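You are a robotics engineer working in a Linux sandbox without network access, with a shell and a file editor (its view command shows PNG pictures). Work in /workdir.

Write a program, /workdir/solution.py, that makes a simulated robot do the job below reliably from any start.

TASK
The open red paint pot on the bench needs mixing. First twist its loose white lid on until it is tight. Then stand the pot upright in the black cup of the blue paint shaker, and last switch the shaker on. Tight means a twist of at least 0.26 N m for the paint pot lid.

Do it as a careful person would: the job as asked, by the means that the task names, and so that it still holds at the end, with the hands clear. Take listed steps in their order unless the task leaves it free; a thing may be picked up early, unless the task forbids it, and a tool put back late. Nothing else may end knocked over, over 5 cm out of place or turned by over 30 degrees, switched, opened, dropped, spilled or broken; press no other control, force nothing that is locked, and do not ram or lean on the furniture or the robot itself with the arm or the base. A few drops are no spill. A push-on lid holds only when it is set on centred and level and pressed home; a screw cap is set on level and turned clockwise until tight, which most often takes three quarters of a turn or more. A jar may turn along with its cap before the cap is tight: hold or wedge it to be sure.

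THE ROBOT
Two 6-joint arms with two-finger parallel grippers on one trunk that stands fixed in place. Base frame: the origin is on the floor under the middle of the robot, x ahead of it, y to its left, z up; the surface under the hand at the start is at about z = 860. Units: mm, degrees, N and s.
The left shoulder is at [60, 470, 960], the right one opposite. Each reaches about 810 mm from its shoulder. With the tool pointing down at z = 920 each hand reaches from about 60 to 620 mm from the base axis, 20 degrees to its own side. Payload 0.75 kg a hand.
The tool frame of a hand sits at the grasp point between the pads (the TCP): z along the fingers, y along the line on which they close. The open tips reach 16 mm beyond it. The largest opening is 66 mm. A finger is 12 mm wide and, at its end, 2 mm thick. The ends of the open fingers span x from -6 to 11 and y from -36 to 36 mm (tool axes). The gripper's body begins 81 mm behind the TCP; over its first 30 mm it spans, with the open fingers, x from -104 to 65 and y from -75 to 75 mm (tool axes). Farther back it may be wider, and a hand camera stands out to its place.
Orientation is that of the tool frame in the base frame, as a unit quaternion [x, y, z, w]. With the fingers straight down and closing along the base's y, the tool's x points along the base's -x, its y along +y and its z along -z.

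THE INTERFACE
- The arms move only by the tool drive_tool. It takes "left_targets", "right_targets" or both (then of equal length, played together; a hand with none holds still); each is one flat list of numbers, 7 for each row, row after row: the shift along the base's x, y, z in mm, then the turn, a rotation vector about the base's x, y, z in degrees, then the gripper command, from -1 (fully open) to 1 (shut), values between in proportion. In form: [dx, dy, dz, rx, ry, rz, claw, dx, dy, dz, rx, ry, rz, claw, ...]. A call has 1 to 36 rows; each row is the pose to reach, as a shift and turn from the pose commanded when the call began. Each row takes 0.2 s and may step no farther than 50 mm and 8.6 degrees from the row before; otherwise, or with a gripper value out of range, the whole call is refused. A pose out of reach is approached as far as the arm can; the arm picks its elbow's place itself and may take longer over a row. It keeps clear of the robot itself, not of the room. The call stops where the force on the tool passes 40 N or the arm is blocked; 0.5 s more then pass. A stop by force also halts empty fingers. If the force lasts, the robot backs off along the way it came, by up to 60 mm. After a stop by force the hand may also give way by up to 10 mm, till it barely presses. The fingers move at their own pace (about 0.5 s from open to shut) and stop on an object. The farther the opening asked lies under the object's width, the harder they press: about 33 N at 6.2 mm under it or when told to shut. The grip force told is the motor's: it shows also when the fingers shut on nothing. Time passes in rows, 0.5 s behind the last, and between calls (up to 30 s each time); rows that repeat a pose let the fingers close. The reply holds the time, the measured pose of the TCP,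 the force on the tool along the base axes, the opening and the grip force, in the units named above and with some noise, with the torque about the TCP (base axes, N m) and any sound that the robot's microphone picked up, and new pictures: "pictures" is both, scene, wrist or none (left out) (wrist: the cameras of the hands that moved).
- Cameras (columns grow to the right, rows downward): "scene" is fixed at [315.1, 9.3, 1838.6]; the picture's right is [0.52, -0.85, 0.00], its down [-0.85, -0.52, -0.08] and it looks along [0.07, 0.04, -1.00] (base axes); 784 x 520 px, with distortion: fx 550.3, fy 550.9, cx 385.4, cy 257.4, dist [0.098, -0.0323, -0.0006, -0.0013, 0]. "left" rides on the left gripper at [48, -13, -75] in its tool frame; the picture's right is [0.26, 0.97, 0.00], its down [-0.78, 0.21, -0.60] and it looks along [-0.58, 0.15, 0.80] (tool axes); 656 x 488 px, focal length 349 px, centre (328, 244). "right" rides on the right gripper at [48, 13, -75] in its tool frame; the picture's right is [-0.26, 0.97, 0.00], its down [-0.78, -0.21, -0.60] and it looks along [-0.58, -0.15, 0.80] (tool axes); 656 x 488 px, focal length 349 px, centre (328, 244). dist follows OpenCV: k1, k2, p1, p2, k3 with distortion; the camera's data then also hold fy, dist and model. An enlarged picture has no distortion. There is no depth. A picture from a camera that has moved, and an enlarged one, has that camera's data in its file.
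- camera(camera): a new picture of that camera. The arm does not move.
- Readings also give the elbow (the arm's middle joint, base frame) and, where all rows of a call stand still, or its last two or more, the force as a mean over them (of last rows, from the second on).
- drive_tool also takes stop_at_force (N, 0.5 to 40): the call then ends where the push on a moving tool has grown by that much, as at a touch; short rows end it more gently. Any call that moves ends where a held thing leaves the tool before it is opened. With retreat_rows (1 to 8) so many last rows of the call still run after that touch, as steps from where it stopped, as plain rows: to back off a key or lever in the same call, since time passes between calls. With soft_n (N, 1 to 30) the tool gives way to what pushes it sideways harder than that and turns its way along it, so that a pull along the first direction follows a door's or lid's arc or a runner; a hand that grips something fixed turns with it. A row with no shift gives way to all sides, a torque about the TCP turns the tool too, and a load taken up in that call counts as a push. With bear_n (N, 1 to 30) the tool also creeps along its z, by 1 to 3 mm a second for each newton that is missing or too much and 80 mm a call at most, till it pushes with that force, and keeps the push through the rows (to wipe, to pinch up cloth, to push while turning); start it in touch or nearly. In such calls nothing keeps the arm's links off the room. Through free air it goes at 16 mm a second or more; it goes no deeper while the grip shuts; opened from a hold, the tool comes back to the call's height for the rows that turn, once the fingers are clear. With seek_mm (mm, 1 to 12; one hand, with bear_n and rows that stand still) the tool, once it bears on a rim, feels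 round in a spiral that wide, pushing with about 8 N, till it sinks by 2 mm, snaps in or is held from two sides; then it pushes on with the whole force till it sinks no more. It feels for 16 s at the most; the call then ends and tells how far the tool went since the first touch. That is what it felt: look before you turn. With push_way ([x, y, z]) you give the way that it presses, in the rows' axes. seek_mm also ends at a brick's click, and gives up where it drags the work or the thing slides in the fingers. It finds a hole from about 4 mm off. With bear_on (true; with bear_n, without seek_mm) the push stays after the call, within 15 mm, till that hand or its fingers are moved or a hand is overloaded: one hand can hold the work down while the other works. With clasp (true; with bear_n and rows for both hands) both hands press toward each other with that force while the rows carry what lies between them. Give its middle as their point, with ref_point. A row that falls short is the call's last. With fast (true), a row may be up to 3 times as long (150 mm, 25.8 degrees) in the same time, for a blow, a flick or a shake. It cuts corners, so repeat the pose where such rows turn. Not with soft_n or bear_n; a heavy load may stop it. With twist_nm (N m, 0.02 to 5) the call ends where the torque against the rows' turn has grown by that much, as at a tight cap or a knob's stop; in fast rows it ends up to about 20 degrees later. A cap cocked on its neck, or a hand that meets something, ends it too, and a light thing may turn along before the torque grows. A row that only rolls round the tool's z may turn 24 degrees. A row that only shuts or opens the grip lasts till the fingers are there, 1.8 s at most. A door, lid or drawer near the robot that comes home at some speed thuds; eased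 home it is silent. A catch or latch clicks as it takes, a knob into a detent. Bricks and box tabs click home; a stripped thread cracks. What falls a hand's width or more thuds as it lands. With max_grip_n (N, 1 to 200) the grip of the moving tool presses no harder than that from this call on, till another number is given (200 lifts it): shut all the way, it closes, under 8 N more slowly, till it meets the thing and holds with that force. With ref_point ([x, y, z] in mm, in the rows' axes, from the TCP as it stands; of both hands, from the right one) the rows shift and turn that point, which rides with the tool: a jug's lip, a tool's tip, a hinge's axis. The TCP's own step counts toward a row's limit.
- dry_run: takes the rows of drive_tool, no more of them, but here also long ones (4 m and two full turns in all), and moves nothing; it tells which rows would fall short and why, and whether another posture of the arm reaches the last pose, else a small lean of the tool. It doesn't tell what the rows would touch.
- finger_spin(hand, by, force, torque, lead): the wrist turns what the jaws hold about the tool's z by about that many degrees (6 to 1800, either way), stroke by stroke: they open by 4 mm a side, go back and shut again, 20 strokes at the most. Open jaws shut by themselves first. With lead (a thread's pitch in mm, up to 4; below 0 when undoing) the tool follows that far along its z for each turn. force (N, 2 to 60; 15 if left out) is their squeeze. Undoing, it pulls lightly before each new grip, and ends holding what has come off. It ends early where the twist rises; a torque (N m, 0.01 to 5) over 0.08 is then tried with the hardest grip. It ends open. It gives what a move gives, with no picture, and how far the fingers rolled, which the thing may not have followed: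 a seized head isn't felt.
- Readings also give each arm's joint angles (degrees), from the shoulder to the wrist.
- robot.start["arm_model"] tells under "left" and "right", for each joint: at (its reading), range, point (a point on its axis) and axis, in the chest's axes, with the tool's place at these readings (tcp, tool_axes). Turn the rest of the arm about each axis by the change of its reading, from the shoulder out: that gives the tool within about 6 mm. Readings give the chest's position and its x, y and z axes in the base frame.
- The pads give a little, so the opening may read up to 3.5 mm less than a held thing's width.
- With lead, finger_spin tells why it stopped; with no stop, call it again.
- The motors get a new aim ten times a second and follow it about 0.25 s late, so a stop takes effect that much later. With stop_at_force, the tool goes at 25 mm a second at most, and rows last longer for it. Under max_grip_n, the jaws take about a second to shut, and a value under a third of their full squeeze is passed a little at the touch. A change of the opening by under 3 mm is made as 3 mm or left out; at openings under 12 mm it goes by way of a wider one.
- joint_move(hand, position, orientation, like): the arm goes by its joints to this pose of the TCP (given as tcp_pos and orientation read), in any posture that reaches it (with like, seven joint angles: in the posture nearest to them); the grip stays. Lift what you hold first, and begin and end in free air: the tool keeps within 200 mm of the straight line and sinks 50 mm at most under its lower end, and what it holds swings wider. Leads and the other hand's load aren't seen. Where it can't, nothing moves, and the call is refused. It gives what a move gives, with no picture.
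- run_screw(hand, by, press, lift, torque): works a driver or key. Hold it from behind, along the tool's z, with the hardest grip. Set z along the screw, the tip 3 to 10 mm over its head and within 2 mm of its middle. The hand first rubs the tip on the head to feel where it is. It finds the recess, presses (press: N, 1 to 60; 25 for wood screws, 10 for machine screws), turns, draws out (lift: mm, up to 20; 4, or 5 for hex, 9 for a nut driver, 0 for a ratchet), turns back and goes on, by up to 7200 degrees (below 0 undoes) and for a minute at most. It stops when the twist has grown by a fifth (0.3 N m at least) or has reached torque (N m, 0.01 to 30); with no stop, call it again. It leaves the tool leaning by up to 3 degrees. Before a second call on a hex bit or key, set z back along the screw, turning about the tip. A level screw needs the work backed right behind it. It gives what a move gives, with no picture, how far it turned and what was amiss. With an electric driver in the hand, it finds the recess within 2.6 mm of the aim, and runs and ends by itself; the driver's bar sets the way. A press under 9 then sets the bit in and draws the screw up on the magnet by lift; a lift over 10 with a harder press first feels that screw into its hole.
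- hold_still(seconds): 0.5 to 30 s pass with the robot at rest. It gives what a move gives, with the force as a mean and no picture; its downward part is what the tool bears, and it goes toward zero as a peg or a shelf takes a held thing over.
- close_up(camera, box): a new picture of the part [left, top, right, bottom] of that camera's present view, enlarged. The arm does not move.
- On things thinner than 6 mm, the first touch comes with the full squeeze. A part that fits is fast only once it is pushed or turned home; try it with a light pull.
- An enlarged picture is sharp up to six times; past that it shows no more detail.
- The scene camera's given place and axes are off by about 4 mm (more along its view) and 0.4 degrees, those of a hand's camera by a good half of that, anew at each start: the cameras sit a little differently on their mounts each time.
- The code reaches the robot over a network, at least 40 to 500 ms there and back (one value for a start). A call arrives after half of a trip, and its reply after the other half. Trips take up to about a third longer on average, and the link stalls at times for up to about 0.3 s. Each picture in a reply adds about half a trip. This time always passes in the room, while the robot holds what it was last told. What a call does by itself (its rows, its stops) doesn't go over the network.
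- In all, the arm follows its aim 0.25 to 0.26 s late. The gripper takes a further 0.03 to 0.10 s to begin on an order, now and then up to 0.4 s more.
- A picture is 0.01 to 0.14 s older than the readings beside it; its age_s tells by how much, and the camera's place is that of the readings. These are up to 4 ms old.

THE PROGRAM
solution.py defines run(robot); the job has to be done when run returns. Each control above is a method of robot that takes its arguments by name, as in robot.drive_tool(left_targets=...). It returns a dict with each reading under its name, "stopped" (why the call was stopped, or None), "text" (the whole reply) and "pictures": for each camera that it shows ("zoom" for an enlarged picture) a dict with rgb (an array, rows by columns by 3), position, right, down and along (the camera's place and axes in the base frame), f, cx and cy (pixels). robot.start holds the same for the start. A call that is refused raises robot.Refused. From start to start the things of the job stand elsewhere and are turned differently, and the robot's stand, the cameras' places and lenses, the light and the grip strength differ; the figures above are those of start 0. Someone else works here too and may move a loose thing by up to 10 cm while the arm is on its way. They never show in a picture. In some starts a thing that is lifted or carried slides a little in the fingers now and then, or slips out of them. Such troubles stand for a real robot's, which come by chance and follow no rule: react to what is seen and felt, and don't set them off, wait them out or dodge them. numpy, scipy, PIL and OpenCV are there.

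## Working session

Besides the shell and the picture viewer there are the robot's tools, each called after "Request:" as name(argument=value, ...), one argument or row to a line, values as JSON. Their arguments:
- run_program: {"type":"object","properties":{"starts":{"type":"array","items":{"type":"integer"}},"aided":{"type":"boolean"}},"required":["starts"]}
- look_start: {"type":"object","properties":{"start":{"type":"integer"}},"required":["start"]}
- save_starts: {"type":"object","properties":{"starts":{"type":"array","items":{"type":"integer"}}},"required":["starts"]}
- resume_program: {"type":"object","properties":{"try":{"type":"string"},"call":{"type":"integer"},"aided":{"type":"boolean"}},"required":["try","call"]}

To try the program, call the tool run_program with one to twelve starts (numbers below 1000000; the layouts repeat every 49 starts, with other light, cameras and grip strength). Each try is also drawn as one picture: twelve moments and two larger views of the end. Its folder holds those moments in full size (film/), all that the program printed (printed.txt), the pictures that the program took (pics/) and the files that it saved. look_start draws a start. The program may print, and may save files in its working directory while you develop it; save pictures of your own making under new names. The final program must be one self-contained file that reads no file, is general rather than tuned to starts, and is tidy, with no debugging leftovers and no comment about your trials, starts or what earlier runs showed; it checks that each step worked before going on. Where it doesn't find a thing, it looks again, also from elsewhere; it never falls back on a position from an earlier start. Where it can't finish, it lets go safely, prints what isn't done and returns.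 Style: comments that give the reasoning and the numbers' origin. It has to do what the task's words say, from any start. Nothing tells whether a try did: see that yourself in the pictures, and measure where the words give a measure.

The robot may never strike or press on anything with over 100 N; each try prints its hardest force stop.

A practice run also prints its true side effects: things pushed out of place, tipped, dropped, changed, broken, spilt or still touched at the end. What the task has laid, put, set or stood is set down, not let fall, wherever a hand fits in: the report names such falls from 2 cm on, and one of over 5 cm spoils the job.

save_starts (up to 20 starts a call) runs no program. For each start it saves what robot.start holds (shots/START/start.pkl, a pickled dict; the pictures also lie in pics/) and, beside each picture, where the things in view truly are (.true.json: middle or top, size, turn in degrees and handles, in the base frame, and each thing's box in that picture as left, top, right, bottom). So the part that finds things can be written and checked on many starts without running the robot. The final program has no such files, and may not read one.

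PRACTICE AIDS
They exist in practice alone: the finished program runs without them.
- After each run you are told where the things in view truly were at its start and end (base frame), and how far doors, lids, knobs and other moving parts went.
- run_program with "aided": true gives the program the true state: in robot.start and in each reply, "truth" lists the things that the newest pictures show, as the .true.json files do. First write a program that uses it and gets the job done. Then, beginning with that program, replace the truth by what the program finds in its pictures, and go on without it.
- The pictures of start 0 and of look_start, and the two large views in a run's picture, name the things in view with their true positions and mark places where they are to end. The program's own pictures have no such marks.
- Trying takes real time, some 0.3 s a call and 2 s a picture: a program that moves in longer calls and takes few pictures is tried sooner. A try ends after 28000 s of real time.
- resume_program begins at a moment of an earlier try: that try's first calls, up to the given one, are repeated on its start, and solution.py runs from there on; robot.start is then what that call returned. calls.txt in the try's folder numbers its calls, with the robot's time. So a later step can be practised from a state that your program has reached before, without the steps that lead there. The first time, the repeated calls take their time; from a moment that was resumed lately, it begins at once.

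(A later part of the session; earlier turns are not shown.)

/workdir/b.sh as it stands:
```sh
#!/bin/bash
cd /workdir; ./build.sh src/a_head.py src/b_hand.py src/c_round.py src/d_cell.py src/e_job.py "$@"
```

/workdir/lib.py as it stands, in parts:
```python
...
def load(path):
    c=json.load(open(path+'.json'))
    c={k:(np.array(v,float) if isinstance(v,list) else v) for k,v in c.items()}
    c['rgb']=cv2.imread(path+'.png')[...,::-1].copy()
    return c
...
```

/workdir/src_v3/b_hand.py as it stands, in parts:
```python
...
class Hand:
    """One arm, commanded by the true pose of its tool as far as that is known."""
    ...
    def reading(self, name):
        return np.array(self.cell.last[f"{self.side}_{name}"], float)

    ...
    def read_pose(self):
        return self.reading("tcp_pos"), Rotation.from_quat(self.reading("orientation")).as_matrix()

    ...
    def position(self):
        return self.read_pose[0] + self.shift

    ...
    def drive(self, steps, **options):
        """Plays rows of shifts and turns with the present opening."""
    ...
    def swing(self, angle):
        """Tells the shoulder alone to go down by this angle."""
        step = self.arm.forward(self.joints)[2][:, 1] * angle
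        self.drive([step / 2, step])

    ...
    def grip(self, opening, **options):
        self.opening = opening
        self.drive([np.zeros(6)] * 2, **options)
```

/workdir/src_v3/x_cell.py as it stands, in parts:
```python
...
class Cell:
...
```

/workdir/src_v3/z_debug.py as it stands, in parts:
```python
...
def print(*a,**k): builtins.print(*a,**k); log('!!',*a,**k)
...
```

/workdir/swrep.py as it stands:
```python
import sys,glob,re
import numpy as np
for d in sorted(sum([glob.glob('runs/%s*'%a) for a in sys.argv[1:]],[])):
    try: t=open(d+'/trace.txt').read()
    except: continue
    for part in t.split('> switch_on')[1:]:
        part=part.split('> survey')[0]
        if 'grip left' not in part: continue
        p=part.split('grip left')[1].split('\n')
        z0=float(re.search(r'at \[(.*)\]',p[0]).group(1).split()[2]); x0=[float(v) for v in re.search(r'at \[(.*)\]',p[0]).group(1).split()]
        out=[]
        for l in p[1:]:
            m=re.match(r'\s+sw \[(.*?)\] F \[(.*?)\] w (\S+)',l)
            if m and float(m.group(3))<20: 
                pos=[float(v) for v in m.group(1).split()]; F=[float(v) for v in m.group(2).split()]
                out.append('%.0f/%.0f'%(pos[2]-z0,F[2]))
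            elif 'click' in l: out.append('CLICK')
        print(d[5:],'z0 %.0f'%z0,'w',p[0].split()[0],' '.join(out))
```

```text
truly, at the start (base frame, mm): paint pot middle [503.0, 160.0, 882.0], turned -133.0 degrees; paint shaker cup seat top [608.0, 30.0, 930.0], turned -90.0 degrees; paint shaker mode switch middle [530.0, 2.0, 887.0], turned to -0.0 degrees (shut 0.0, open 40.0); unpainted cat figure middle [350.0, -120.0, 892.0], turned -80.0 degrees; paint pot lid middle [415.0, -10.0, 903.0], turned -60.0 degrees; unpainted owl figure middle [380.0, 300.0, 894.0], turned -90.0 degrees; paint pot middle [415.0, -10.0, 882.0], turned -60.0 degrees; paint pot lid middle [450.0, 200.0, 866.0], turned 180.0 degrees; paint pot lid middle [480.0, 80.0, 903.0], turned -85.0 degrees; paint pot middle [480.0, 80.0, 882.0], turned -85.0 degrees; ultrasonic cleaner start key middle [546.0, 195.0, 902.0], slid to -0.0 (shut 0.0, open 3.0); bench drill feed lever middle [552.0, 464.0, 1182.0], turned to -0.0 degrees (shut 0.0, open 60.0); plinth middle [370.0, 450.0, 871.0], turned -90.0 degrees; paint shaker cup middle [608.0, 30.0, 933.0], slid to -0.0 (shut 0.0, open 4.0); bench drill power switch middle [535.0, 520.0, 1094.0], turned to -0.0 degrees (shut 0.0, open 40.0); paint shaker middle [600.0, 30.0, 890.0], turned -90.0 degrees
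truly, at the end (base frame, mm): paint pot middle [607.0, 35.0, 952.0], turned 31.0 degrees; paint shaker cup seat top [608.0, 32.0, 930.0], turned -90.0 degrees; paint shaker mode switch middle [530.0, 1.0, 899.0], turned to 39.9 degrees (shut 0.0, open 40.0); unpainted cat figure middle [350.0, -120.0, 892.0], turned -80.0 degrees; bench drill feed lever middle [552.0, 464.0, 1182.0], turned to -0.0 degrees (shut 0.0, open 60.0); bench drill power switch middle [535.0, 520.0, 1094.0], turned to -0.0 degrees (shut 0.0, open 40.0); paint pot lid middle [415.0, -10.0, 903.0], turned -60.0 degrees; plinth middle [370.0, 450.0, 871.0], turned -90.0 degrees; paint pot middle [415.0, -10.0, 882.0], turned -60.0 degrees; plinth middle [370.0, 530.0, 871.0], turned -90.0 degrees; unpainted owl figure middle [380.0, 300.0, 894.0], turned -90.0 degrees; bench drill quill middle [580.0, 520.0, 1027.0], slid to 0.0 (shut 0.0, open 56.0); bench drill chuck middle [580.0, 520.0, 992.0], turned to -0.0 degrees (shut 0.0, open 360.0); spray booth turntable middle [560.0, -311.0, 880.0], turned to 0.0 degrees (shut 0.0, open 360.0); spray booth fan switch middle [434.0, -495.0, 896.0], turned to -0.0 degrees (shut 0.0, open 40.0); filament spool middle [380.0, 685.0, 883.0], turned -40.0 degrees
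truly, parts that move: paint shaker mode switch turns from 0 (shut) to 40 (open) degrees: -0 at the start, -0 to 39.9 on the way, 39.9 at the end; ultrasonic cleaner start key slides from 0 (shut) to 3 (open) mm: -0 at the start, -0 to -0 on the way, -0 at the end; bench drill feed lever turns from 0 (shut) to 60 (open) degrees: -0 at the start, -0 to -0 on the way, -0 at the end; paint shaker cup slides from 0 (shut) to 4 (open) mm: -0 at the start, -0 to -0 on the way, 0 at the end; bench drill power switch turns from 0 (shut) to 40 (open) degrees: -0 at the start, -0 to -0 on the way, -0 at the end; spray booth fan switch turns from 0 (shut) to 40 (open) degrees: -0 at the start, -0 to -0 on the way, -0 at the end; bench drill quill slides from 0 (shut) to 56 (open) mm: 0 at the start, 0 to 0 on the way, 0 at the end; bench drill chuck turns from 0 (shut) to 360 (open) degrees: -0 at the start, -0 to -0 on the way, -0 at the end
Done: the lid is tight, the pot stands in the cup and the shaker runs.

start 120: the program ran to its end; ended at 405 s after 254 calls; force stops 0; side effects: none; picture: runs/042_start120/film.png
truly, at the start (base frame, mm): paint pot middle [306.0, 233.0, 882.0], turned -118.0 degrees; paint shaker cup seat top [608.0, -20.0, 930.0], turned -90.0 degrees; paint shaker mode switch middle [530.0, -48.0, 887.0], turned to -0.0 degrees (shut 0.0, open 40.0); unpainted owl figure middle [380.0, 250.0, 894.0], turned -90.0 degrees; paint pot lid middle [430.0, 87.0, 903.0], turned -85.0 degrees; paint pot middle [430.0, 87.0, 882.0], turned -85.0 degrees; paint pot lid middle [365.0, -3.0, 903.0], turned -60.0 degrees; paint pot lid middle [450.0, 150.0, 866.0], turned 180.0 degrees; spray booth fan switch middle [435.0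, -545.0, 896.0], turned to -0.0 degrees (shut 0.0, open 40.0); paint pot middle [365.0, -3.0, 882.0], turned -60.0 degrees; sponge middle [350.0, -630.0, 876.0]; ultrasonic cleaner start key middle [546.0, 145.0, 902.0], slid to -0.0 (shut 0.0, open 3.0); plinth middle [370.0, 400.0, 871.0], turned -90.0 degrees; bench drill feed lever middle [551.0, 414.0, 1182.0], turned to -0.0 degrees (shut 0.0, open 60.0); bench drill power switch middle [535.0, 470.0, 1094.0], turned to -0.0 degrees (shut 0.0, open 40.0); plinth middle [370.0, 480.0, 871.0], turned -90.0 degrees
truly, at the end (base frame, mm): paint pot middle [610.0, -24.0, 952.0], turned 60.0 degrees; paint shaker cup seat top [609.0, -24.0, 930.0], turned -88.0 degrees; paint shaker mode switch middle [531.0, -52.0, 899.0], turned to 39.9 degrees (shut 0.0, open 40.0); unpainted cat figure middle [350.0, -170.0, 892.0], turned -80.0 degrees; paint pot lid middle [365.0, -3.0, 903.0], turned -60.0 degrees; bench drill power switch middle [535.0, 470.0, 1094.0], turned to -0.0 degrees (shut 0.0, open 40.0); bench drill feed lever middle [551.0, 414.0, 1182.0], turned to -0.0 degrees (shut 0.0, open 60.0); paint pot middle [365.0, -3.0, 882.0], turned -60.0 degrees; plinth middle [370.0, 480.0, 871.0], turned -90.0 degrees; plinth middle [370.0, 400.0, 871.0], turned -90.0 degrees; filament spool middle [380.0, 635.0, 883.0], turned -40.0 degrees; bench drill quill middle [580.0, 470.0, 1027.0], slid to 0.0 (shut 0.0, open 56.0); unpainted owl figure middle [380.0, 250.0, 894.0], turned -90.0 degrees; paint pot lid middle [430.0, 87.0, 903.0], turned -85.0 degrees; bench drill chuck middle [580.0, 470.0, 992.0], turned to -0.0 degrees (shut 0.0, open 360.0); paint pot middle [430.0, 87.0, 882.0], turned -85.0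 degrees
truly, parts that move: paint shaker mode switch turns from 0 (shut) to 40 (open) degrees: -0 at the start, -0 to 40 on the way, 39.9 at the end; spray booth fan switch turns from 0 (shut) to 40 (open) degrees: -0 at the start, -0 to -0 on the way, -0 at the end; ultrasonic cleaner start key slides from 0 (shut) to 3 (open) mm: -0 at the start, -0 to -0 on the way, -0 at the end; bench drill feed lever turns from 0 (shut) to 60 (open) degrees: -0 at the start, -0 to -0 on the way, -0 at the end; bench drill power switch turns from 0 (shut) to 40 (open) degrees: -0 at the start, -0 to -0 on the way, -0 at the end; bench drill quill slides from 0 (shut) to 56 (open) mm: 0 at the start, 0 to 0 on the way, 0 at the end; bench drill chuck turns from 0 (shut) to 360 (open) degrees: -0 at the start, -0 to -0 on the way, -0 at the end; spray booth turntable turns from 0 (shut) to 360 (open) degrees: 0 at the start, 0 to 0 on the way, 0 at the end
Trouble: stopped in row 2 (left hand): the held thing left the tool; the commanded pose is now the measured one.
Done: the lid is tight, the pot stands in the cup and the shaker runs.

start 121: the program ran to its end; ended at 324 s after 231 calls; force stops 0; side effects: none; picture: runs/042_start121/film.png
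truly, at the start (base frame, mm): paint pot middle [344.0, 129.0, 882.0], turned -18.0 degrees; paint shaker cup seat top [608.0, -20.0, 930.0], turned -90.0 degrees; paint shaker mode switch middle [530.0, -48.0, 887.0], turned to -0.0 degrees (shut 0.0, open 40.0); paint pot lid middle [365.0, -93.0, 903.0], turned -60.0 degrees; paint pot middle [365.0, -93.0, 882.0], turned -60.0 degrees; unpainted cat figure middle [350.0, -170.0, 892.0], turned -80.0 degrees; paint pot lid middle [430.0, -3.0, 903.0], turned -85.0 degrees; unpainted owl figure middle [380.0, 250.0, 894.0], turned -90.0 degrees; paint pot middle [430.0, -3.0, 882.0], turned -85.0 degrees; paint pot lid middle [450.0, 150.0, 866.0], turned 180.0 degrees; bench drill feed lever middle [551.0, 414.0, 1182.0], turned to -0.0 degrees (shut 0.0, open 60.0); ultrasonic cleaner start key middle [546.0, 145.0, 902.0], slid to -0.0 (shut 0.0, open 3.0); plinth middle [370.0, 400.0, 871.0], turned -90.0 degrees; paint shaker cup middle [608.0, -20.0, 933.0], slid to -0.0 (shut 0.0, open 4.0); paint shaker middle [600.0, -20.0, 890.0], turned -90.0 degrees; cleaner tank middle [665.0, 200.0, 955.0], turned -180.0 degrees
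truly, at the end (base frame, mm): paint pot middle [608.0, -17.0, 952.0], turned 172.0 degrees; paint shaker cup seat top [608.0, -20.0, 930.0], turned -89.0 degrees; paint shaker mode switch middle [531.0, -50.0, 899.0], turned to 39.9 degrees (shut 0.0, open 40.0); unpainted cat figure middle [350.0, -170.0, 892.0], turned -80.0 degrees; paint pot lid middle [365.0, -93.0, 903.0], turned -60.0 degrees; paint pot middle [365.0, -93.0, 882.0], turned -60.0 degrees; bench drill power switch middle [535.0, 470.0, 1094.0], turned to -0.0 degrees (shut 0.0, open 40.0); bench drill feed lever middle [551.0, 414.0, 1182.0], turned to -0.0 degrees (shut 0.0, open 60.0); paint pot lid middle [430.0, -3.0, 903.0], turned -85.0 degrees; plinth middle [370.0, 480.0, 871.0], turned -90.0 degrees; paint pot middle [430.0, -3.0, 882.0], turned -85.0 degrees; plinth middle [370.0, 400.0, 871.0], turned -90.0 degrees; bench drill quill middle [580.0, 470.0, 1027.0], slid to 0.0 (shut 0.0, open 56.0); filament spool middle [380.0, 635.0, 883.0], turned -40.0 degrees; unpainted owl figure middle [380.0, 250.0, 894.0], turned -90.0 degrees; bench drill chuck middle [580.0, 470.0, 992.0], turned to -0.0 degrees (shut 0.0, open 360.0)
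truly, parts that move: paint shaker mode switch turns from 0 (shut) to 40 (open) degrees: -0 at the start, -0 to 40 on the way, 39.9 at the end; bench drill feed lever turns from 0 (shut) to 60 (open) degrees: -0 at the start, -0 to -0 on the way, -0 at the end; ultrasonic cleaner start key slides from 0 (shut) to 3 (open) mm: -0 at the start, -0 to -0 on the way, -0 at the end; paint shaker cup slides from 0 (shut) to 4 (open) mm: -0 at the start, -0 to 0.1 on the way, -0 at the end; spray booth fan switch turns from 0 (shut) to 40 (open) degrees: -0 at the start, -0 to -0 on the way, -0 at the end; bench drill quill slides from 0 (shut) to 56 (open) mm: 0 at the start, 0 to 0 on the way, 0 at the end; bench drill chuck turns from 0 (shut) to 360 (open) degrees: -0 at the start, -0 to -0 on the way, -0 at the end; spray booth turntable turns from 0 (shut) to 360 (open) degrees: 0 at the start, 0 to 0 on the way, 0 at the end
Done: the lid is tight, the pot stands in the cup and the shaker runs.

start 122: the program ran to its end; ended at 381 s after 285 calls; force stops 2, the hardest at 40 N; side effects: none; picture: runs/042_start122/film.png
truly, at the start (base frame, mm): paint pot middle [309.0, 185.0, 882.0], turned 145.0 degrees; paint shaker cup seat top [608.0, -20.0, 930.0], turned -90.0 degrees; paint shaker mode switch middle [530.0, -48.0, 887.0], turned to -0.0 degrees (shut 0.0, open 40.0); paint pot lid middle [365.0, -24.0, 903.0], turned -60.0 degrees; paint pot middle [365.0, -24.0, 882.0], turned -60.0 degrees; unpainted owl figure middle [380.0, 250.0, 894.0], turned -90.0 degrees; paint pot lid middle [430.0, 66.0, 903.0], turned -85.0 degrees; unpainted cat figure middle [350.0, -170.0, 892.0], turned -80.0 degrees; paint pot middle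 [430.0, 66.0, 882.0], turned -85.0 degrees; paint pot lid middle [450.0, 150.0, 866.0], turned 180.0 degrees; bench drill feed lever middle [551.0, 414.0, 1182.0], turned to -0.0 degrees (shut 0.0, open 60.0); plinth middle [370.0, 400.0, 871.0], turned -90.0 degrees; ultrasonic cleaner start key middle [546.0, 145.0, 902.0], slid to -0.0 (shut 0.0, open 3.0); paint shaker cup middle [608.0, -20.0, 933.0], slid to -0.0 (shut 0.0, open 4.0); paint shaker middle [600.0, -20.0, 890.0], turned -90.0 degrees; plinth middle [370.0, 480.0, 871.0], turned -90.0 degrees
truly, at the end (base frame, mm): paint pot middle [606.0, -18.0, 952.0], turned -31.0 degrees; paint shaker cup seat top [609.0, -19.0, 930.0], turned -88.0 degrees; paint shaker mode switch middle [532.0, -53.0, 899.0], turned to 39.8 degrees (shut 0.0, open 40.0); unpainted cat figure middle [350.0, -170.0, 892.0], turned -80.0 degrees; paint pot lid middle [365.0, -24.0, 903.0], turned -60.0 degrees; bench drill power switch middle [535.0, 470.0, 1094.0], turned to -0.0 degrees (shut 0.0, open 40.0); paint pot middle [365.0, -24.0, 882.0], turned -60.0 degrees; bench drill feed lever middle [551.0, 414.0, 1182.0], turned to -0.0 degrees (shut 0.0, open 60.0); plinth middle [370.0, 480.0, 871.0], turned -90.0 degrees; plinth middle [370.0, 400.0, 871.0], turned -90.0 degrees; filament spool middle [380.0, 635.0, 883.0], turned -40.0 degrees; bench drill quill middle [580.0, 470.0, 1027.0], slid to 0.0 (shut 0.0, open 56.0); paint pot lid middle [430.0, 66.0, 903.0], turned -85.0 degrees; unpainted owl figure middle [380.0, 250.0, 894.0], turned -90.0 degrees; bench drill chuck middle [580.0, 470.0, 992.0], turned to -0.0 degrees (shut 0.0, open 360.0); paint pot middle [430.0, 66.0, 882.0], turned -85.0 degrees
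truly, parts that move: paint shaker mode switch turns from 0 (shut) to 40 (open) degrees: -0 at the start, -0 to 39.9 on the way, 39.8 at the end; bench drill feed lever turns from 0 (shut) to 60 (open) degrees: -0 at the start, -0 to -0 on the way, -0 at the end; ultrasonic cleaner start key slides from 0 (shut) to 3 (open) mm: -0 at the start, -0 to -0 on the way, -0 at the end; paint shaker cup slides from 0 (shut) to 4 (open) mm: -0 at the start, -0 to 0.1 on the way, 0.1 at the end; bench drill quill slides from 0 (shut) to 56 (open) mm: 0 at the start, 0 to 0 on the way, 0 at the end; bench drill chuck turns from 0 (shut) to 360 (open) degrees: -0 at the start, -0 to -0 on the way, -0 at the end; spray booth turntable turns from 0 (shut) to 360 (open) degrees: 0 at the start, 0 to 0 on the way, 0 at the end; paint shaker shaft slides from -3 (shut) to 3 (open) mm: 0 at the start, -3 to 3 on the way, -2.2 at the end
Trouble: stopped in row 2 (left hand): the force on the tool passed its limit at 40 N (the readings are from after the stop); the commanded pose is now the measured one.
Trouble: stopped in row 2 (left hand): the force on the tool passed its limit at 40 N (the readings are from after the stop); the commanded pose is now the measured one.
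Done: the lid is tight, the pot stands in the cup and the shaker runs.

start 123: the program ran to its end; ended at 412 s after 243 calls; force stops 0; side effects: none; picture: runs/042_start123/film.png
truly, at the start (base frame, mm): paint pot middle [503.0, 133.0, 882.0], turned -18.0 degrees; paint shaker cup seat top [658.0, 30.0, 930.0], turned -90.0 degrees; paint shaker mode switch middle [580.0, 2.0, 887.0], turned to -0.0 degrees (shut 0.0, open 40.0); paint pot lid middle [415.0, -58.0, 903.0], turned -60.0 degrees; unpainted cat figure middle [400.0, -120.0, 892.0], turned -80.0 degrees; paint pot middle [415.0, -58.0, 882.0], turned -60.0 degrees; unpainted owl figure middle [430.0, 300.0, 894.0], turned -90.0 degrees; paint pot lid middle [480.0, 32.0, 903.0], turned -85.0 degrees; paint pot middle [480.0, 32.0, 882.0], turned -85.0 degrees; paint pot lid middle [500.0, 200.0, 866.0], turned 180.0 degrees; ultrasonic cleaner start key middle [596.0, 195.0, 902.0], slid to -0.0 (shut 0.0, open 3.0); plinth middle [420.0, 450.0, 871.0], turned -90.0 degrees; paint shaker cup middle [658.0, 30.0, 933.0], slid to -0.0 (shut 0.0, open 4.0); paint shaker middle [650.0, 30.0, 890.0], turned -90.0 degrees
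truly, at the end (base frame, mm): paint pot middle [660.0, 24.0, 952.0], turned 33.0 degrees; paint shaker cup seat top [659.0, 26.0, 930.0], turned -89.0 degrees; paint shaker mode switch middle [581.0, -1.0, 899.0], turned to 39.9 degrees (shut 0.0, open 40.0); unpainted cat figure middle [400.0, -120.0, 892.0], turned -80.0 degrees; paint pot lid middle [415.0, -58.0, 903.0], turned -60.0 degrees; paint pot middle [415.0, -58.0, 882.0], turned -60.0 degrees; bench drill power switch middle [585.0, 520.0, 1094.0], turned to -0.0 degrees (shut 0.0, open 40.0); plinth middle [420.0, 450.0, 871.0], turned -90.0 degrees; plinth middle [420.0, 530.0, 871.0], turned -90.0 degrees; unpainted owl figure middle [430.0, 300.0, 894.0], turned -90.0 degrees; paint pot lid middle [480.0, 32.0, 903.0], turned -85.0 degrees; paint pot middle [480.0, 32.0, 882.0], turned -85.0 degrees; bench drill quill middle [630.0, 520.0, 1027.0], slid to 0.0 (shut 0.0, open 56.0); filament spool middle [430.0, 685.0, 883.0], turned -40.0 degrees; spray booth fan switch middle [485.0, -495.0, 896.0], turned to -0.0 degrees (shut 0.0, open 40.0); bench drill chuck middle [630.0, 520.0, 992.0], turned to -0.0 degrees (shut 0.0, open 360.0)
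truly, parts that move: paint shaker mode switch turns from 0 (shut) to 40 (open) degrees: -0 at the start, -0 to 40 on the way, 39.9 at the end; ultrasonic cleaner start key slides from 0 (shut) to 3 (open) mm: -0 at the start, -0 to -0 on the way, -0 at the end; paint shaker cup slides from 0 (shut) to 4 (open) mm: -0 at the start, -0 to 0.1 on the way, 0.1 at the end; spray booth fan switch turns from 0 (shut) to 40 (open) degrees: -0 at the start, -0 to -0 on the way, -0 at the end; bench drill bit slides from 0 (shut) to 14 (open) mm: -0 at the start, -0 to -0 on the way, -0 at the end; spray booth turntable turns from 0 (shut) to 360 (open) degrees: 0 at the start, 0 to 0 on the way, 0 at the end; paint shaker shaft slides from -3 (shut) to 3 (open) mm: 0 at the start, -3 to 2.2 on the way, -2.8 at the end; bench drill quill slides from 0 (shut) to 56 (open) mm: 0 at the start, 0 to 0 on the way, 0 at the end
Done: the lid is tight, the pot stands in the cup and the shaker runs.

start 155: the program ran to its end; ended at 345 s after 239 calls; force stops 0; side effects: none; picture: runs/042_start155/film.png
truly, at the start (base frame, mm): paint pot middle [324.0, 164.0, 882.0], turned 24.0 degrees; paint shaker cup seat top [608.0, 30.0, 930.0], turned -90.0 degrees; paint shaker mode switch middle [530.0, 2.0, 887.0], turned to -0.0 degrees (shut 0.0, open 40.0); unpainted owl figure middle [380.0, 300.0, 894.0], turned -90.0 degrees; paint pot lid middle [365.0, 52.0, 903.0], turned -60.0 degrees; unpainted cat figure middle [350.0, -120.0, 892.0], turned -80.0 degrees; paint pot lid middle [430.0, 142.0, 903.0], turned -85.0 degrees; paint pot middle [365.0, 52.0, 882.0], turned -60.0 degrees; paint pot middle [430.0, 142.0, 882.0], turned -85.0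 degrees; paint pot lid middle [450.0, 200.0, 866.0], turned 180.0 degrees; ultrasonic cleaner start key middle [546.0, 195.0, 902.0], slid to -0.0 (shut 0.0, open 3.0); plinth middle [370.0, 450.0, 871.0], turned -90.0 degrees; bench drill feed lever middle [551.0, 464.0, 1182.0], turned to -0.0 degrees (shut 0.0, open 60.0); paint shaker cup middle [608.0, 30.0, 933.0], slid to -0.0 (shut 0.0, open 4.0); bench drill power switch middle [535.0, 520.0, 1094.0], turned to -0.0 degrees (shut 0.0, open 40.0); paint shaker middle [600.0, 30.0, 890.0], turned -90.0 degrees
truly, at the end (base frame, mm): paint pot middle [608.0, 30.0, 952.0], turned -152.0 degrees; paint shaker cup seat top [608.0, 33.0, 930.0], turned -89.0 degrees; paint shaker mode switch middle [530.0, 1.0, 899.0], turned to 39.9 degrees (shut 0.0, open 40.0); unpainted cat figure middle [350.0, -120.0, 892.0], turned -80.0 degrees; bench drill power switch middle [535.0, 520.0, 1094.0], turned to -0.0 degrees (shut 0.0, open 40.0); bench drill feed lever middle [551.0, 464.0, 1182.0], turned to -0.0 degrees (shut 0.0, open 60.0); plinth middle [370.0, 450.0, 871.0], turned -90.0 degrees; paint pot lid middle [365.0, 52.0, 903.0], turned -60.0 degrees; plinth middle [370.0, 530.0, 871.0], turned -90.0 degrees; paint pot middle [365.0, 52.0, 882.0], turned -60.0 degrees; unpainted owl figure middle [380.0, 300.0, 894.0], turned -90.0 degrees; bench drill quill middle [580.0, 520.0, 1027.0], slid to 0.0 (shut 0.0, open 56.0); bench drill chuck middle [580.0, 520.0, 992.0], turned to -0.0 degrees (shut 0.0, open 360.0); filament spool middle [380.0, 685.0, 883.0], turned -40.0 degrees; bench drill middle [620.0, 520.0, 1010.0], turned -90.0 degrees; paint pot lid middle [608.0, 30.0, 973.0], turned 106.0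 degrees
truly, parts that move: paint shaker mode switch turns from 0 (shut) to 40 (open) degrees: -0 at the start, -0 to 40 on the way, 39.9 at the end; ultrasonic cleaner start key slides from 0 (shut) to 3 (open) mm: -0 at the start, -0 to -0 on the way, -0 at the end; bench drill feed lever turns from 0 (shut) to 60 (open) degrees: -0 at the start, -0 to -0 on the way, -0 at the end; paint shaker cup slides from 0 (shut) to 4 (open) mm: -0 at the start, -0 to 0.1 on the way, -0 at the end; bench drill power switch turns from 0 (shut) to 40 (open) degrees: -0 at the start, -0 to -0 on the way, -0 at the end; bench drill quill slides from 0 (shut) to 56 (open) mm: 0 at the start, 0 to 0 on the way, 0 at the end; bench drill chuck turns from 0 (shut) to 360 (open) degrees: -0 at the start, -0 to -0 on the way, -0 at the end; bench drill bit slides from 0 (shut) to 14 (open) mm: -0 at the start, -0 to -0 on the way, -0 at the end
Done: the lid is tight, the pot stands in the cup and the shaker runs.
```

```bash
cd /workdir && python3 swrep.py 042; python3 rep.py 042_start122 042_start120 042_start115 042_start117; grep -n -B12 -A6 "passed its limit" runs/042_start122/trace.txt | cut -c1-180 | head -90
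```

```text
042_start113 z0 893 w 12.4 1/0 0/-4 2/-3 3/-10 4/-12 5/-8 6/-11 11/-7 CLICK 11/-10
042_start114 z0 894 w 11.8 -0/4 -0/-1 1/-2 2/-5 2/1 4/-12 5/-8 6/-9 CLICK 18/-5
042_start115 z0 894 w 11.8 2/3 1/3 6/2 6/-9 6/-5 7/-7 8/-1 14/-6 CLICK 19/-5
042_start116 z0 893 w 11.8 2/-5 2/-8 6/-6 9/-1 10/0 CLICK 12/-10
042_start117 z0 895 w 11.5 0/1 -0/2 -0/-5 0/-5 0/-4 0/-6 1/-10 4/-9 8/-12 CLICK 20/-12
042_start118 z0 894 w 11.5 2/-8 3/-7 4/-10 4/-11 4/-10 10/-12 CLICK 16/-12
042_start119 z0 892 w 11.8 0/-1 -0/2 0/-3 1/-1 4/-10 7/-9 8/-4 CLICK 10/-7
042_start120 z0 896 w 12.9 1/4 0/-6 1/-3 3/-10 5/-7 5/-6 6/-13 9/-10 12/-11 CLICK 34/-3
042_start121 z0 893 w 12.7 0/-4 0/-4 1/-6 1/-9 2/-7 6/-7 9/-11 13/-10 CLICK 14/-12
042_start122 z0 893 w 13.2 0/0 -0/1 0/-5 0/-6 0/-8 1/-7 1/-7 2/-14 3/-15 4/-16 9/-17 14/-16 14/-2 CLICK
042_start122 z0 891 w 12.6 0/-2 0/-1 2/-2 2/-4 9/-7 9/-4 10/-7 CLICK 12/0
042_start123 z0 894 w 12.4 1/-5 1/-3 1/-4 1/-4 1/-7 1/-10 4/-10 5/-11 6/-10 CLICK 18/-8
042_start155 z0 893 w 11.5 1/-0 3/-6 3/2 6/-7 7/-4 8/-2 8/-2 CLICK 12/-13
== 042_start115
SURVEY0 
 PICK15 sink8.2/20 touch-0.5 gl28.5 START_45 sink4.6/22 mouth=0.19 
 TO_MEE76 HOLD_B80 gr28.8 T[.03 .00 .03] REGRIP100 sink-0.8/8 gl28.2 T[.02 .06 .02 .04 .04 .14 .08 .08 .13 .04 .12 .37 -.01 -.01 .02] REGRIP133 sink-0.5/14 gl28.2 T[.39] REGRIP159 sink-4.2/7 gl30.2 sink0.1/11 gl28.5 
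 STAND_192 cd-1.,-0. cd1.,-0.5 fd-0.6,-0. sink0.5/20 SURVEY221 cd-0.1,0.2 SWITCH240 gl11.8 ['heard: click'] SURVEY262 
 !! Done: the lid is tight, the pot stands in the cup and the shaker runs.
== 042_start117
SURVEY0 
 PICK15 sink7.7/16 touch-0.4 gl28.1 lookl(0.59_2.7)_STALE START_43 sink5.1/15 mouth=0.2 
 TO_MEE67 HOLD_B71 gr27.5 T[.04 .07 -.02] REGRIP87 sink-1.1/14 gl27.9 T[.07 .09 .07 .07 .05 .04 .14 .07 .06 .07 .20 .27 .29 .32 .38 .04 .01 -.03] REGRIP129 sink-1.3/11 gl28.6 T[.38] REGRIP151 sink-1.9/15 gl29.2 sink0.4/12 gl28.6 
 STAND_192 cd-1.,-0.2 cd1.,-1.1 fd0.1,-0.2 sink-1.4/11 SURVEY210 cd0.1,0.2 SWITCH229 gl11.5 ['heard: click'] SURVEY250 
 !! Done: the lid is tight, the pot stands in the cup and the shaker runs.
== 042_start120
SURVEY0 
 PICK15 sink7.7/11 touch-0.3 gl28.5 START_36 sink7.5/21 lookl(0.59_4.6)_STALE mouth=0.16 
 TO_MEE66 HOLD_B70 gr28.5 T[.00 .04 .01] REGRIP89 sink0.5/10 gl28.5 T[.06 .02 .05 .07 .08 .09 .08 .04 .03 .04 .20 .29 .31 .40 .03 .00 .09] REGRIP126 sink-0.8/14 gl28.5 T[.38] REGRIP152 sink0.5/9 gl28.2 
 STAND_172 cd-0.2,0. cd-0.7,0.2 fd-0.2,0. sink-1.3/20 SURVEY200 cd0.1,0.2 SWITCH219 gl12.9 ['heard: click', 'stopped in row 2 (left hand): the held thing left th 
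 !! Trouble: stopped in row 2 (left hand): the held thing left the tool; the commanded pose is now the measured SURVEY241 
 !! Done: the lid is tight, the pot stands in the cup and the shaker runs.
== 042_start122
SURVEY0 
 PICK15 sink8.0/12 touch-0.7 gl28.3 START_37 sink5.9/19 lookl(0.64_4.8)_STALE mouth=0.23 
 TO_MEE64 HOLD_B68 gr28.8 T[.05 .07 -.01] REGRIP88 sink-0.3/9 gl28.3 T[.04 .07 .14 .05 .03 .09 .09 .02 .05 .03 .21 .24 .32 .41 .07 .09 .06] REGRIP124 sink0.3/9 gl28.3 T[.37 .52] REGRIP146 sink-0.6/9 gl28.3 
 STAND_163 cd-0.2,-0.1 cd0.9,0.3 fd-0.3,-0. sink-0.1/16 SURVEY190 cd-0.1,0.2 SWITCH209 gl13.2 ['stopped in row 2 (left hand): the force on the tool passed its limit ['heard: click'] 
 !! Trouble: stopped in row 2 (left hand): the force on the tool passed its limit at 40 N (the readings are fro SURVEY232 SWITCH251 gl12.6 ['heard: click', 'stopped in row 2 (left hand): the force on the tool  
 !! Trouble: stopped in row 2 (left hand): the force on the tool passed its limit at 40 N (the readings are fro SURVEY271 
 !! Done: the lid is tight, the pot stands in the cup and the shaker runs.
79-      sw [530.9 -40.4 893.2] F [-7.8 12.3  0.5] w 12.9 elbow 47
80-      sw [531.  -40.3 892.9] F [  7.8 -10.4   0.9] w 12.9 elbow 47
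81-      sw [531.  -40.4 893.1] F [-12.4  16.2  -5.1] w 13.2 elbow 46
82-      sw [530.9 -40.4 893.4] F [-12.7  17.8  -6.3] w 13.2 elbow 46
83-      sw [530.8 -40.4 893.6] F [-7.4 10.7 -7.8] w 13.2 elbow 46
84-      sw [530.7 -40.3 893.9] F [ 0.1 -2.  -7.1] w 13.2 elbow 46
85-      sw [530.7 -40.5 894.4] F [ 6.9 -9.2 -7.4] w 13.4 elbow 46
86-      sw [530.7 -40.8 894.9] F [ -0.2  -0.2 -13.5] w 13.4 elbow 46
87-      sw [530.7 -40.9 895.7] F [  0.6  -0.6 -15. ] w 13.4 elbow 46
88-      sw [530.4 -41.  897. ] F [  2.1  -3.6 -16.4] w 13.7 elbow 46
89-      sw [532.3 -41.9 902.1] F [ -0.5   0.  -16.9] w 14.0 elbow 45
90-      sw [533.5 -41.7 907.1] F [  1.6  -1.3 -16.1] w 14.3 elbow 44
91:  [230 drive_tool] ['stopped in row 2 (left hand): the force on the tool passed its limit at 40 N (the readings are from after the stop); the commanded pose is now the measured 
92-      sw [533.7 -42.2 907.4] F [ 1.  -2.7 -1.8] w 14.3 elbow 44
93-  [231 drive_tool] ['heard: click']
94-      sw [534.7 -41.4 907.7] F [-1.1  2.6  0.8] w 34.2 elbow 44
95:!! Trouble: stopped in row 2 (left hand): the force on the tool passed its limit at 40 N (the readings are from after the stop); the commanded pose is now the measured one.
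96-> survey 232 t=329
97-      fit cup_score [616.8 -16.1 937. ] d [-0.1  0.1  0. ] 0.86
98-    find_shaker yaw 0.9
99-> switch_on 251 t=336
100-    look 255 left (0.74 1.2)  at [493.  -17.9 945.8] shift [4.2 2.8 2.9] tilt [-1.8 -0.5 -1.6] w 34.2
101-      sw [516.6 -34.1 913.8] F [-15.4  21.3  -1.8] w 34.2 elbow 53
--
103-      sw [533.4 -41.3 892.8] F [-17.9  22.9  -1.4] w 34.2 elbow 44
104-      sw [532.4 -42.5 891.8] F [-1.2 -0.1  1. ] w 34.2 elbow 45
105-      sw [531.3 -41.8 892. ] F [  8.3 -10.8   0.2] w 34.2 elbow 45
106-      sw [530.  -42.6 891.2] F [-2.1  3.9  0.2] w 12.6 elbow 45
107-    grip left 12.6 F 9.8 at [530.  -42.6 891.2]
108-      sw [529.9 -42.5 891.4] F [-9.6 12.9 -2. ] w 12.6 elbow 45
109-      sw [529.7 -42.6 891.6] F [-3.6  1.4 -1.2] w 12.6 elbow 45
110-      sw [529.3 -42.7 893. ] F [-1.3 -0.5 -2.1] w 12.6 elbow 44
111-      sw [529.6 -43.2 893.4] F [ 5.9 -9.9 -4.5] w 12.6 elbow 44
112-      sw [530.5 -44.7 900.1] F [-11.1  12.5  -6.8] w 13.2 elbow 43
113-      sw [530.6 -44.9 900.5] F [ 11.4 -18.8  -3.9] w 12.9 elbow 43
114-      sw [530.6 -45.1 901.2] F [ 10.2 -14.9  -6.6] w 13.2 elbow 43
115:  [269 drive_tool] ['heard: click', 'stopped in row 2 (left hand): the force on the tool passed its limit at 40 N (the readings are from after the stop); the commanded pose is 
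116-      sw [530.9 -44.8 903.2] F [ 2.6 -4.3  0.1] w 13.2 elbow 43
117-      sw [530.8 -44.7 903.1] F [ 0.4 -2.  -0.4] w 34.2 elbow 43
118:!! Trouble: stopped in row 2 (left hand): the force on the tool passed its limit at 40 N (the readings are from after the stop); the commanded pose is now the measured one.
119-> survey 271 t=370
120-      fit cup_score [617.1 -13.9 937. ] d [-0.2  5.9  0. ] 0.97
121-    find_shaker yaw 0.2
122-!! Done: the lid is tight, the pot stands in the cup and the shaker runs.
```

```bash
cd /workdir && cat src/x_exp.py src/x_cell.py bx.sh; sed -n 62,80p runs/042_start122/trace.txt | cut -c1-160; sed -n 212,232p runs/042_start122/calls.txt; grep -n -A22 "def switch_on" runs/039_start39/solution.py | tail -3; awk '/def switch_on/{p=1} /the whole/{p=0} p' runs/039_start39/solution.py | tail -20
```

```text
def run(robot):
    c=Cell(robot); c.setup()
    L=c.left; L.opening=46
    L.move(np.array([420,170,1000.]),attitude(-60)); L.look(); print(L.fresh,c.map.info,L.shift,turn_of(L.tilt))

import pickle
DEBUG=False
np.set_printoptions(precision=1,suppress=True,linewidth=170)
class Cell:
    def __init__(self, robot):
        self.robot=robot; self.last=robot.start; self.n=0
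        self.left=Hand(self,'left'); self.right=Hand(self,'right')
    def call(self,name,**k):
        r=getattr(self.robot,name)(**k); self.n+=1
        if 'left_tcp_pos' in r: self.last=r
        self.reply=r
        pass
        extra=[l for l in r['text'].split('\n') if not l.startswith(('left_','right_','chest','clock','left joints','right joints')) and 'times; it has' not in l and l!='taken' and l.strip()]
        if extra and name!='dry_run': print('  [%d %s]'%(self.n,name),extra)
        return r
    def zoom(self,X,half,cam='scene'):
        u,v=self.scene.project(X); h=half*self.scene.focal[0]/np.linalg.norm(self.scene.position-X)
        box=np.clip([u-h,v-h*.8,u+h,v+h*.8],0,np.tile(self.scene.size,2))
        return Picture(self.call('close_up',camera=cam,box=[int(a) for a in box])['pictures']['zoom'])
    def setup(self):
        s=self.robot.start; self.scene=Picture(s['pictures']['scene'])
        for h in (self.left,self.right): print('mount',h.find_mount(Picture(s['pictures'][h.side])),h.mount)
        self.left.move(np.array([250,470,1160.]),attitude(0)); self.right.move(np.array([250,-470,1160.]),attitude(0))
        self.pics=[self.zoom(np.array([x,y,860.]),210) for x in (370,600) for y in (-100,120,340)]
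        self.map=BenchMap(self.pics,(260,800),(-260,520))
def dump(c,name='state.pkl',**k):
    pickle.dump(dict(map=c.map.__dict__,scene=c.scene.__dict__,model=c.robot.start.get('arm_model'),hands=[{a:v for a,v in h.__dict__.items() if a not in('cell','arm')} for h in (c.left,c.right)],**k),open(name,'wb'))
    print('dumped',name,'at call',c.n)
def resume(robot,path):
    s=pickle.load(open('/workdir/runs/'+path,'rb'))
    robot.start.setdefault('arm_model',s['model'])
    if 'left_tcp_pos' not in robot.start: robot.start.update(robot.hold_still(seconds=.5))
    c=Cell(robot); c.map=object.__new__(BenchMap); c.map.__dict__=s['map']; c.scene=object.__new__(Picture); c.scene.__dict__=s['scene']
    for h,d in zip((c.left,c.right),s['hands']): h.__dict__.update(d)
    return c,s
#!/bin/bash
cd /workdir; ./build.sh src/a_head.py src/b_hand.py src/c_round.py src/x_cell.py src/x_round.py ${1:-src/x_exp.py}
    settle n=5 miss [-0.5 -0.1  0.8  0.1 -0.  -0.1]
      fit net_score [615.2 -13.6 997.7] d [ 0.2  0.6 -0.2] 0.9
    see_lid seat [ 0.7 -0.4  7.6] r 14.82
      fit cup_score [616.6 -15.  937. ] d [0.9 0.3 0. ] 0.42
      fit foot_score [616.  -14.7 955. ] d [-0.3 -0.   0. ] 1.0
    sink left -0.1 n=16 miss [-0.9 -0.7]
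> survey 190 t=285
      fit cup_score [616.  -15.1 937. ] d [-0.1  0.2  0. ] 0.81
    find_shaker yaw -0.1
> switch_on 209 t=293
    look 212 left (0.75 1.1)  at [491.1 -13.  946. ] shift [4.1 3.2 3.1] tilt [-2.  -0.5 -2. ] w 34.2
      sw [514.7 -32.6 911.1] F [ 4.4 -5.9  3. ] w 34.2 elbow 53
    look 214 left (0.61 1.7)  at [514.3 -33.  911.6] shift [4.2 2.9 3.8] tilt [-1.8 -0.4 -1.6] w 34.2
      sw [530.5 -39.9 896.3] F [-5.8  6.8  2.2] w 34.2 elbow 47
      sw [530.3 -40.8 892.8] F [-17.   21.4  -1. ] w 34.2 elbow 47
      sw [531.  -40.3 893.1] F [-16.1  22.5  -0.3] w 13.2 elbow 47
    grip left 13.2 F 8.3 at [531.  -40.3 893.1]
      sw [530.9 -40.4 893.2] F [-7.8 12.3  0.5] w 12.9 elbow 47
      sw [531.  -40.3 892.9] F [  7.8 -10.4   0.9] w 12.9 elbow 47
212 303.4 s camera
213 305.7 s drive_tool
214 305.8 s camera
215 308.2 s drive_tool
216 309.6 s drive_tool
217 312.1 s drive_tool
218 313.1 s drive_tool
219 314.1 s drive_tool
220 315.1 s drive_tool
221 316.1 s drive_tool
222 317.1 s drive_tool
223 318.1 s drive_tool
224 319.0 s drive_tool
225 320.0 s drive_tool
226 321.0 s drive_tool
227 322.0 s drive_tool
228 322.9 s drive_tool
229 324.1 s drive_tool
230 325.4 s drive_tool
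231 326.6 s drive_tool
232 328.6 s drive_tool
1170-        left.grip(0, max_grip_n=10)
1171-        pinched, clicks, start = 7 < left.width < 17, self.cell.clicks, left.position[2]
1172-        # The paddle's whole travel is 15 mm, but the stretched arm gives by 2 mm a newton.
            if miss < 1 and joints[3] > 42:
                break
        left.opening = 34
        left.move(grasp - 70 * along + 70 * UP, axes)
        for back in (70, 25):
            left.settle(grasp - back * along, axes, across=2.5, height=3)
            left.look()
        left.settle(grasp, axes, speed=10)
        left.grip(0, max_grip_n=10)
        pinched, clicks, start = 7 < left.width < 17, self.cell.clicks, left.position[2]
        # The paddle's whole travel is 15 mm, but the stretched arm gives by 2 mm a newton.
        try:
            for _ in range(8):
                if not pinched or self.cell.clicks > clicks or left.position[2] > start + 14:
                    break
                left.drive([np.append(share * 6 * UP, np.zeros(3)) for share in (0.5, 1, 1)])
        finally:
            left.grip(34, max_grip_n=200)
            left.move(left.position - 60 * along, speed=15)
```

```bash
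cd /workdir && ls runs/042_start122/pics | grep png | tail -50 | tr '\n' ' '; python3 - <<'E'
import json,glob
f=sorted(glob.glob('shots/24/*.true.json')+glob.glob('shots/24/pics/*.true.json'))
print(f)
for g in f:
    d=json.load(open(g))
    for t in (d if isinstance(d,list) else d.get('things',d)):
        if 'shaker' in str(t): print(t)
    break
E
```

```text
179_left.png 196_left.png 204_left.png 228_zoom.png 229_zoom.png 230_zoom.png 231_zoom.png 232_zoom.png 233_zoom.png 234_zoom.png 235_zoom.png 236_zoom.png 237_zoom.png 238_zoom.png 239_zoom.png 240_zoom.png 241_zoom.png 242_zoom.png 243_zoom.png 247_left.png 249_left.png 273_zoom.png 274_zoom.png 275_zoom.png 276_zoom.png 277_zoom.png 278_zoom.png 279_zoom.png 280_zoom.png 281_zoom.png 282_zoom.png 283_zoom.png 284_zoom.png 285_zoom.png 286_zoom.png 287_zoom.png 288_zoom.png 292_left.png 294_left.png 314_zoom.png 315_zoom.png 316_zoom.png 317_zoom.png 318_zoom.png 319_zoom.png 320_zoom.png 321_zoom.png 322_zoom.png 323_zoom.png 324_zoom.png ['shots/24/pics/000_left.true.json', 'shots/24/pics/000_right.true.json', 'shots/24/pics/000_scene.true.json']
{'name': 'paint shaker cup seat', 'top': [608.0, -20.0, 930.0], 'size': [38.0, 38.0], 'yaw': -90.0}
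{'name': 'paint shaker mode switch', 'centre': [530.0, -48.0, 887.0], 'moves': 'turns', 'axis': [0.0, 1.0, 0.0], 'pivot': [545.0, -48.0, 893.0], 'now': -0.0, 'shut_open': [0.0, 40.0]}
```

```bash
cd /workdir && cat > src/x_sw.py <<'E'

import pickle,os
np.set_printoptions(precision=1,suppress=True,linewidth=170)
class XCell:
    def __init__(self,robot):
        self.robot=robot
        s=pickle.load(open('/workdir/shots/%d/start.pkl'%LAYOUT,'rb'))
        robot.start['arm_model']=s['arm_model']
        for k in ('chest position','chest axes'): robot.start.setdefault(k,s[k])
        self.last=robot.start; self.clicks=0
        self.left=Hand(self,'left')
    call=Cell.call
def show(c,tag=''):
    L=c.left
    r=c.robot.camera(camera='left'); T={t['name']:t for t in r['truth']}
    sw=T.get('paint shaker mode switch',{}); sh=T.get('paint shaker',{})
    print(tag,'p',L.position,'F',L.reading('contact_force'),'w',L.width,'clk',c.clicks,'ang',sw.get('now'),'piv',sw.get('pivot'),'sh',sh.get('yaw'),sh.get('tilt'))
def run(robot):
    c=XCell(robot); L=c.left; L.opening=0
    show(c,'start'); z0=L.position[2]
    try:
        for i in range(13):
            if c.clicks or L.position[2]>z0+16: break
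            step(c,L,i); show(c,i)
    except Trouble as t: print(t)
    L.grip(34,max_grip_n=200); show(c,'open')
E
cat > /tmp/v.py <<'E'
LAYOUT=24
def step(c,L,i): L.swing(-0.5)
E
./b.sh src/x_sw.py /tmp/v.py
```

```text
(no output)
```

Request:
resume_program(
  try="042_start122",
  call=217,
  aided=true,
)

```text
start 122: the program ran to its end; ended at 327 s after 26 calls; force stops 1, the hardest at 40 N; side effects: none; picture: runs/043_start122/film.png
truly, at the start (base frame, mm): paint pot middle [309.0, 185.0, 882.0], turned 145.0 degrees; paint shaker cup seat top [608.0, -20.0, 930.0], turned -90.0 degrees; paint shaker mode switch middle [530.0, -48.0, 887.0], turned to -0.0 degrees (shut 0.0, open 40.0); paint pot lid middle [365.0, -24.0, 903.0], turned -60.0 degrees; paint pot middle [365.0, -24.0, 882.0], turned -60.0 degrees; unpainted owl figure middle [380.0, 250.0, 894.0], turned -90.0 degrees; paint pot lid middle [430.0, 66.0, 903.0], turned -85.0 degrees; unpainted cat figure middle [350.0, -170.0, 892.0], turned -80.0 degrees; paint pot middle [430.0, 66.0, 882.0], turned -85.0 degrees; paint pot lid middle [450.0, 150.0, 866.0], turned 180.0 degrees; bench drill feed lever middle [551.0, 414.0, 1182.0], turned to -0.0 degrees (shut 0.0, open 60.0); plinth middle [370.0, 400.0, 871.0], turned -90.0 degrees; ultrasonic cleaner start key middle [546.0, 145.0, 902.0], slid to -0.0 (shut 0.0, open 3.0); paint shaker cup middle [608.0, -20.0, 933.0], slid to -0.0 (shut 0.0, open 4.0); paint shaker middle [600.0, -20.0, 890.0], turned -90.0 degrees; plinth middle [370.0, 480.0, 871.0], turned -90.0 degrees
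truly, at the end (base frame, mm): paint pot middle [606.0, -21.0, 952.0], turned -35.0 degrees; paint shaker cup seat top [609.0, -21.0, 930.0], turned -89.0 degrees; paint shaker mode switch middle [531.0, -51.0, 887.0], turned to 0.1 degrees (shut 0.0, open 40.0); paint shaker middle [601.0, -21.0, 890.0], turned -89.0 degrees; paint shaker shaft middle [609.0, -21.0, 921.0], slid to 0.0 (shut -3.0, open 3.0); paint shaker cup middle [609.0, -21.0, 933.0], slid to -0.0 (shut 0.0, open 4.0); paint pot lid middle [606.0, -21.0, 973.0], turned 76.0 degrees; paint pot lid middle [430.0, 66.0, 903.0], turned -85.0 degrees; paint pot middle [430.0, 66.0, 882.0], turned -85.0 degrees; paint pot lid middle [365.0, -24.0, 903.0], turned -60.0 degrees; paint pot middle [365.0, -24.0, 882.0], turned -60.0 degrees; ultrasonic cleaner start key middle [546.0, 145.0, 902.0], slid to -0.0 (shut 0.0, open 3.0); unpainted cat figure middle [350.0, -170.0, 892.0], turned -80.0 degrees; paint shaker cord middle [769.0, -65.0, 873.0]; figure bench second top drawer middle [484.0, -167.0, 692.0], slid to 0.0 (shut 0.0, open 400.0); ultrasonic cleaner middle [650.0, 200.0, 895.0], turned -90.0 degrees
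truly, parts that move: paint shaker mode switch turns from 0 (shut) to 40 (open) degrees: -0 at the start, -0 to 13.5 on the way, 0.1 at the end; bench drill feed lever turns from 0 (shut) to 60 (open) degrees: -0 at the start, -0 to -0 on the way, -0 at the end; ultrasonic cleaner start key slides from 0 (shut) to 3 (open) mm: -0 at the start, -0 to -0 on the way, -0 at the end; paint shaker cup slides from 0 (shut) to 4 (open) mm: -0 at the start, -0 to -0 on the way, -0 at the end; bench drill quill slides from 0 (shut) to 56 (open) mm: 0 at the start, 0 to 0 on the way, 0 at the end; bench drill chuck turns from 0 (shut) to 360 (open) degrees: -0 at the start, -0 to -0 on the way, -0 at the end; spray booth turntable turns from 0 (shut) to 360 (open) degrees: 0 at the start, 0 to 0 on the way, 0 at the end; figure bench second top drawer slides from 0 (shut) to 400 (open) mm: 0 at the start, 0 to 0 on the way, 0 at the end
start p [526.5 -43.3 889.3] F [-16.7  21.7  -0.5] w 13.2 clk 0 ang 0.3 piv [545.0, -48.0, 893.0] sh -90.0 0
0 p [526.5 -43.4 889.4] F [-7.6 12.2  0. ] w 12.9 clk 0 ang 0.6 piv [545.0, -48.0, 893.0] sh -90.0 0
1 p [526.4 -43.3 889.3] F [  8.1 -12.5   0.2] w 12.9 clk 0 ang 0.6 piv [545.0, -48.0, 893.0] sh -90.0 0
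2 p [526.4 -43.3 889.4] F [-13.   15.3  -4.9] w 13.2 clk 0 ang 0.8 piv [545.0, -48.0, 893.0] sh -90.0 0
3 p [526.4 -43.5 889.7] F [-9.6 13.1 -4.4] w 13.2 clk 0 ang 1.5 piv [545.0, -48.0, 893.0] sh -90.0 0
4 p [526.3 -43.4 889.8] F [-7.8 10.9 -7.9] w 13.2 clk 0 ang 1.8 piv [545.0, -48.0, 893.0] sh -90.0 0
5 p [526.1 -43.4 889.7] F [ 0.1 -1.2 -7.3] w 13.2 clk 0 ang 2.7 piv [545.0, -48.0, 893.0] sh -90.0 0
6 p [526.1 -43.5 890.2] F [ 4.9 -6.8 -5.9] w 13.2 clk 0 ang 3.9 piv [545.0, -48.0, 893.0] sh -90.0 0
7 p [525.9 -43.6 890.9] F [ -0.2  -0.9 -13.6] w 13.4 clk 0 ang 5.1 piv [545.0, -48.0, 893.0] sh -90.0 0
8 p [526.1 -43.8 891.6] F [  3.9  -4.5 -13.6] w 13.4 clk 0 ang 7.2 piv [545.0, -49.0, 893.0] sh -90.0 0
9 p [526.6 -44.6 895.3] F [ -2.6   3.2 -15.5] w 14.0 clk 0 ang 12.2 piv [546.0, -49.0, 894.0] sh -89.0 1
10 p [526.9 -44.6 896.1] F [  0.4  -1.4 -16.1] w 14.0 clk 0 ang 12.4 piv [546.0, -49.0, 895.0] sh -89.0 1
stopped in row 2 (left hand): the force on the tool passed its limit at 40 N (the readings are from after the stop); the commanded pose is now the measured one
open p [529.2 -45.2 902.4] F [-10.   13.9  -2.8] w 34.2 clk 1 ang 0.1 piv [546.0, -51.0, 893.0] sh -89.0 0
```

```bash
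cd /workdir && cat > /tmp/v.py <<'E'
LAYOUT=24
def step(c,L,i):
    # lift with a turn of the fingers about the pinch, the same way as the paddle turns
    rp=(L.read_pose[1]@[4,0,8]).tolist()
    L.drive([s*np.array([0,0,5,0,2.5,0]) for s in (.5,1,1)],ref_point=rp); print('   j',L.joints)
E
./b.sh src/x_sw.py /tmp/v.py
```

```text
(no output)
```

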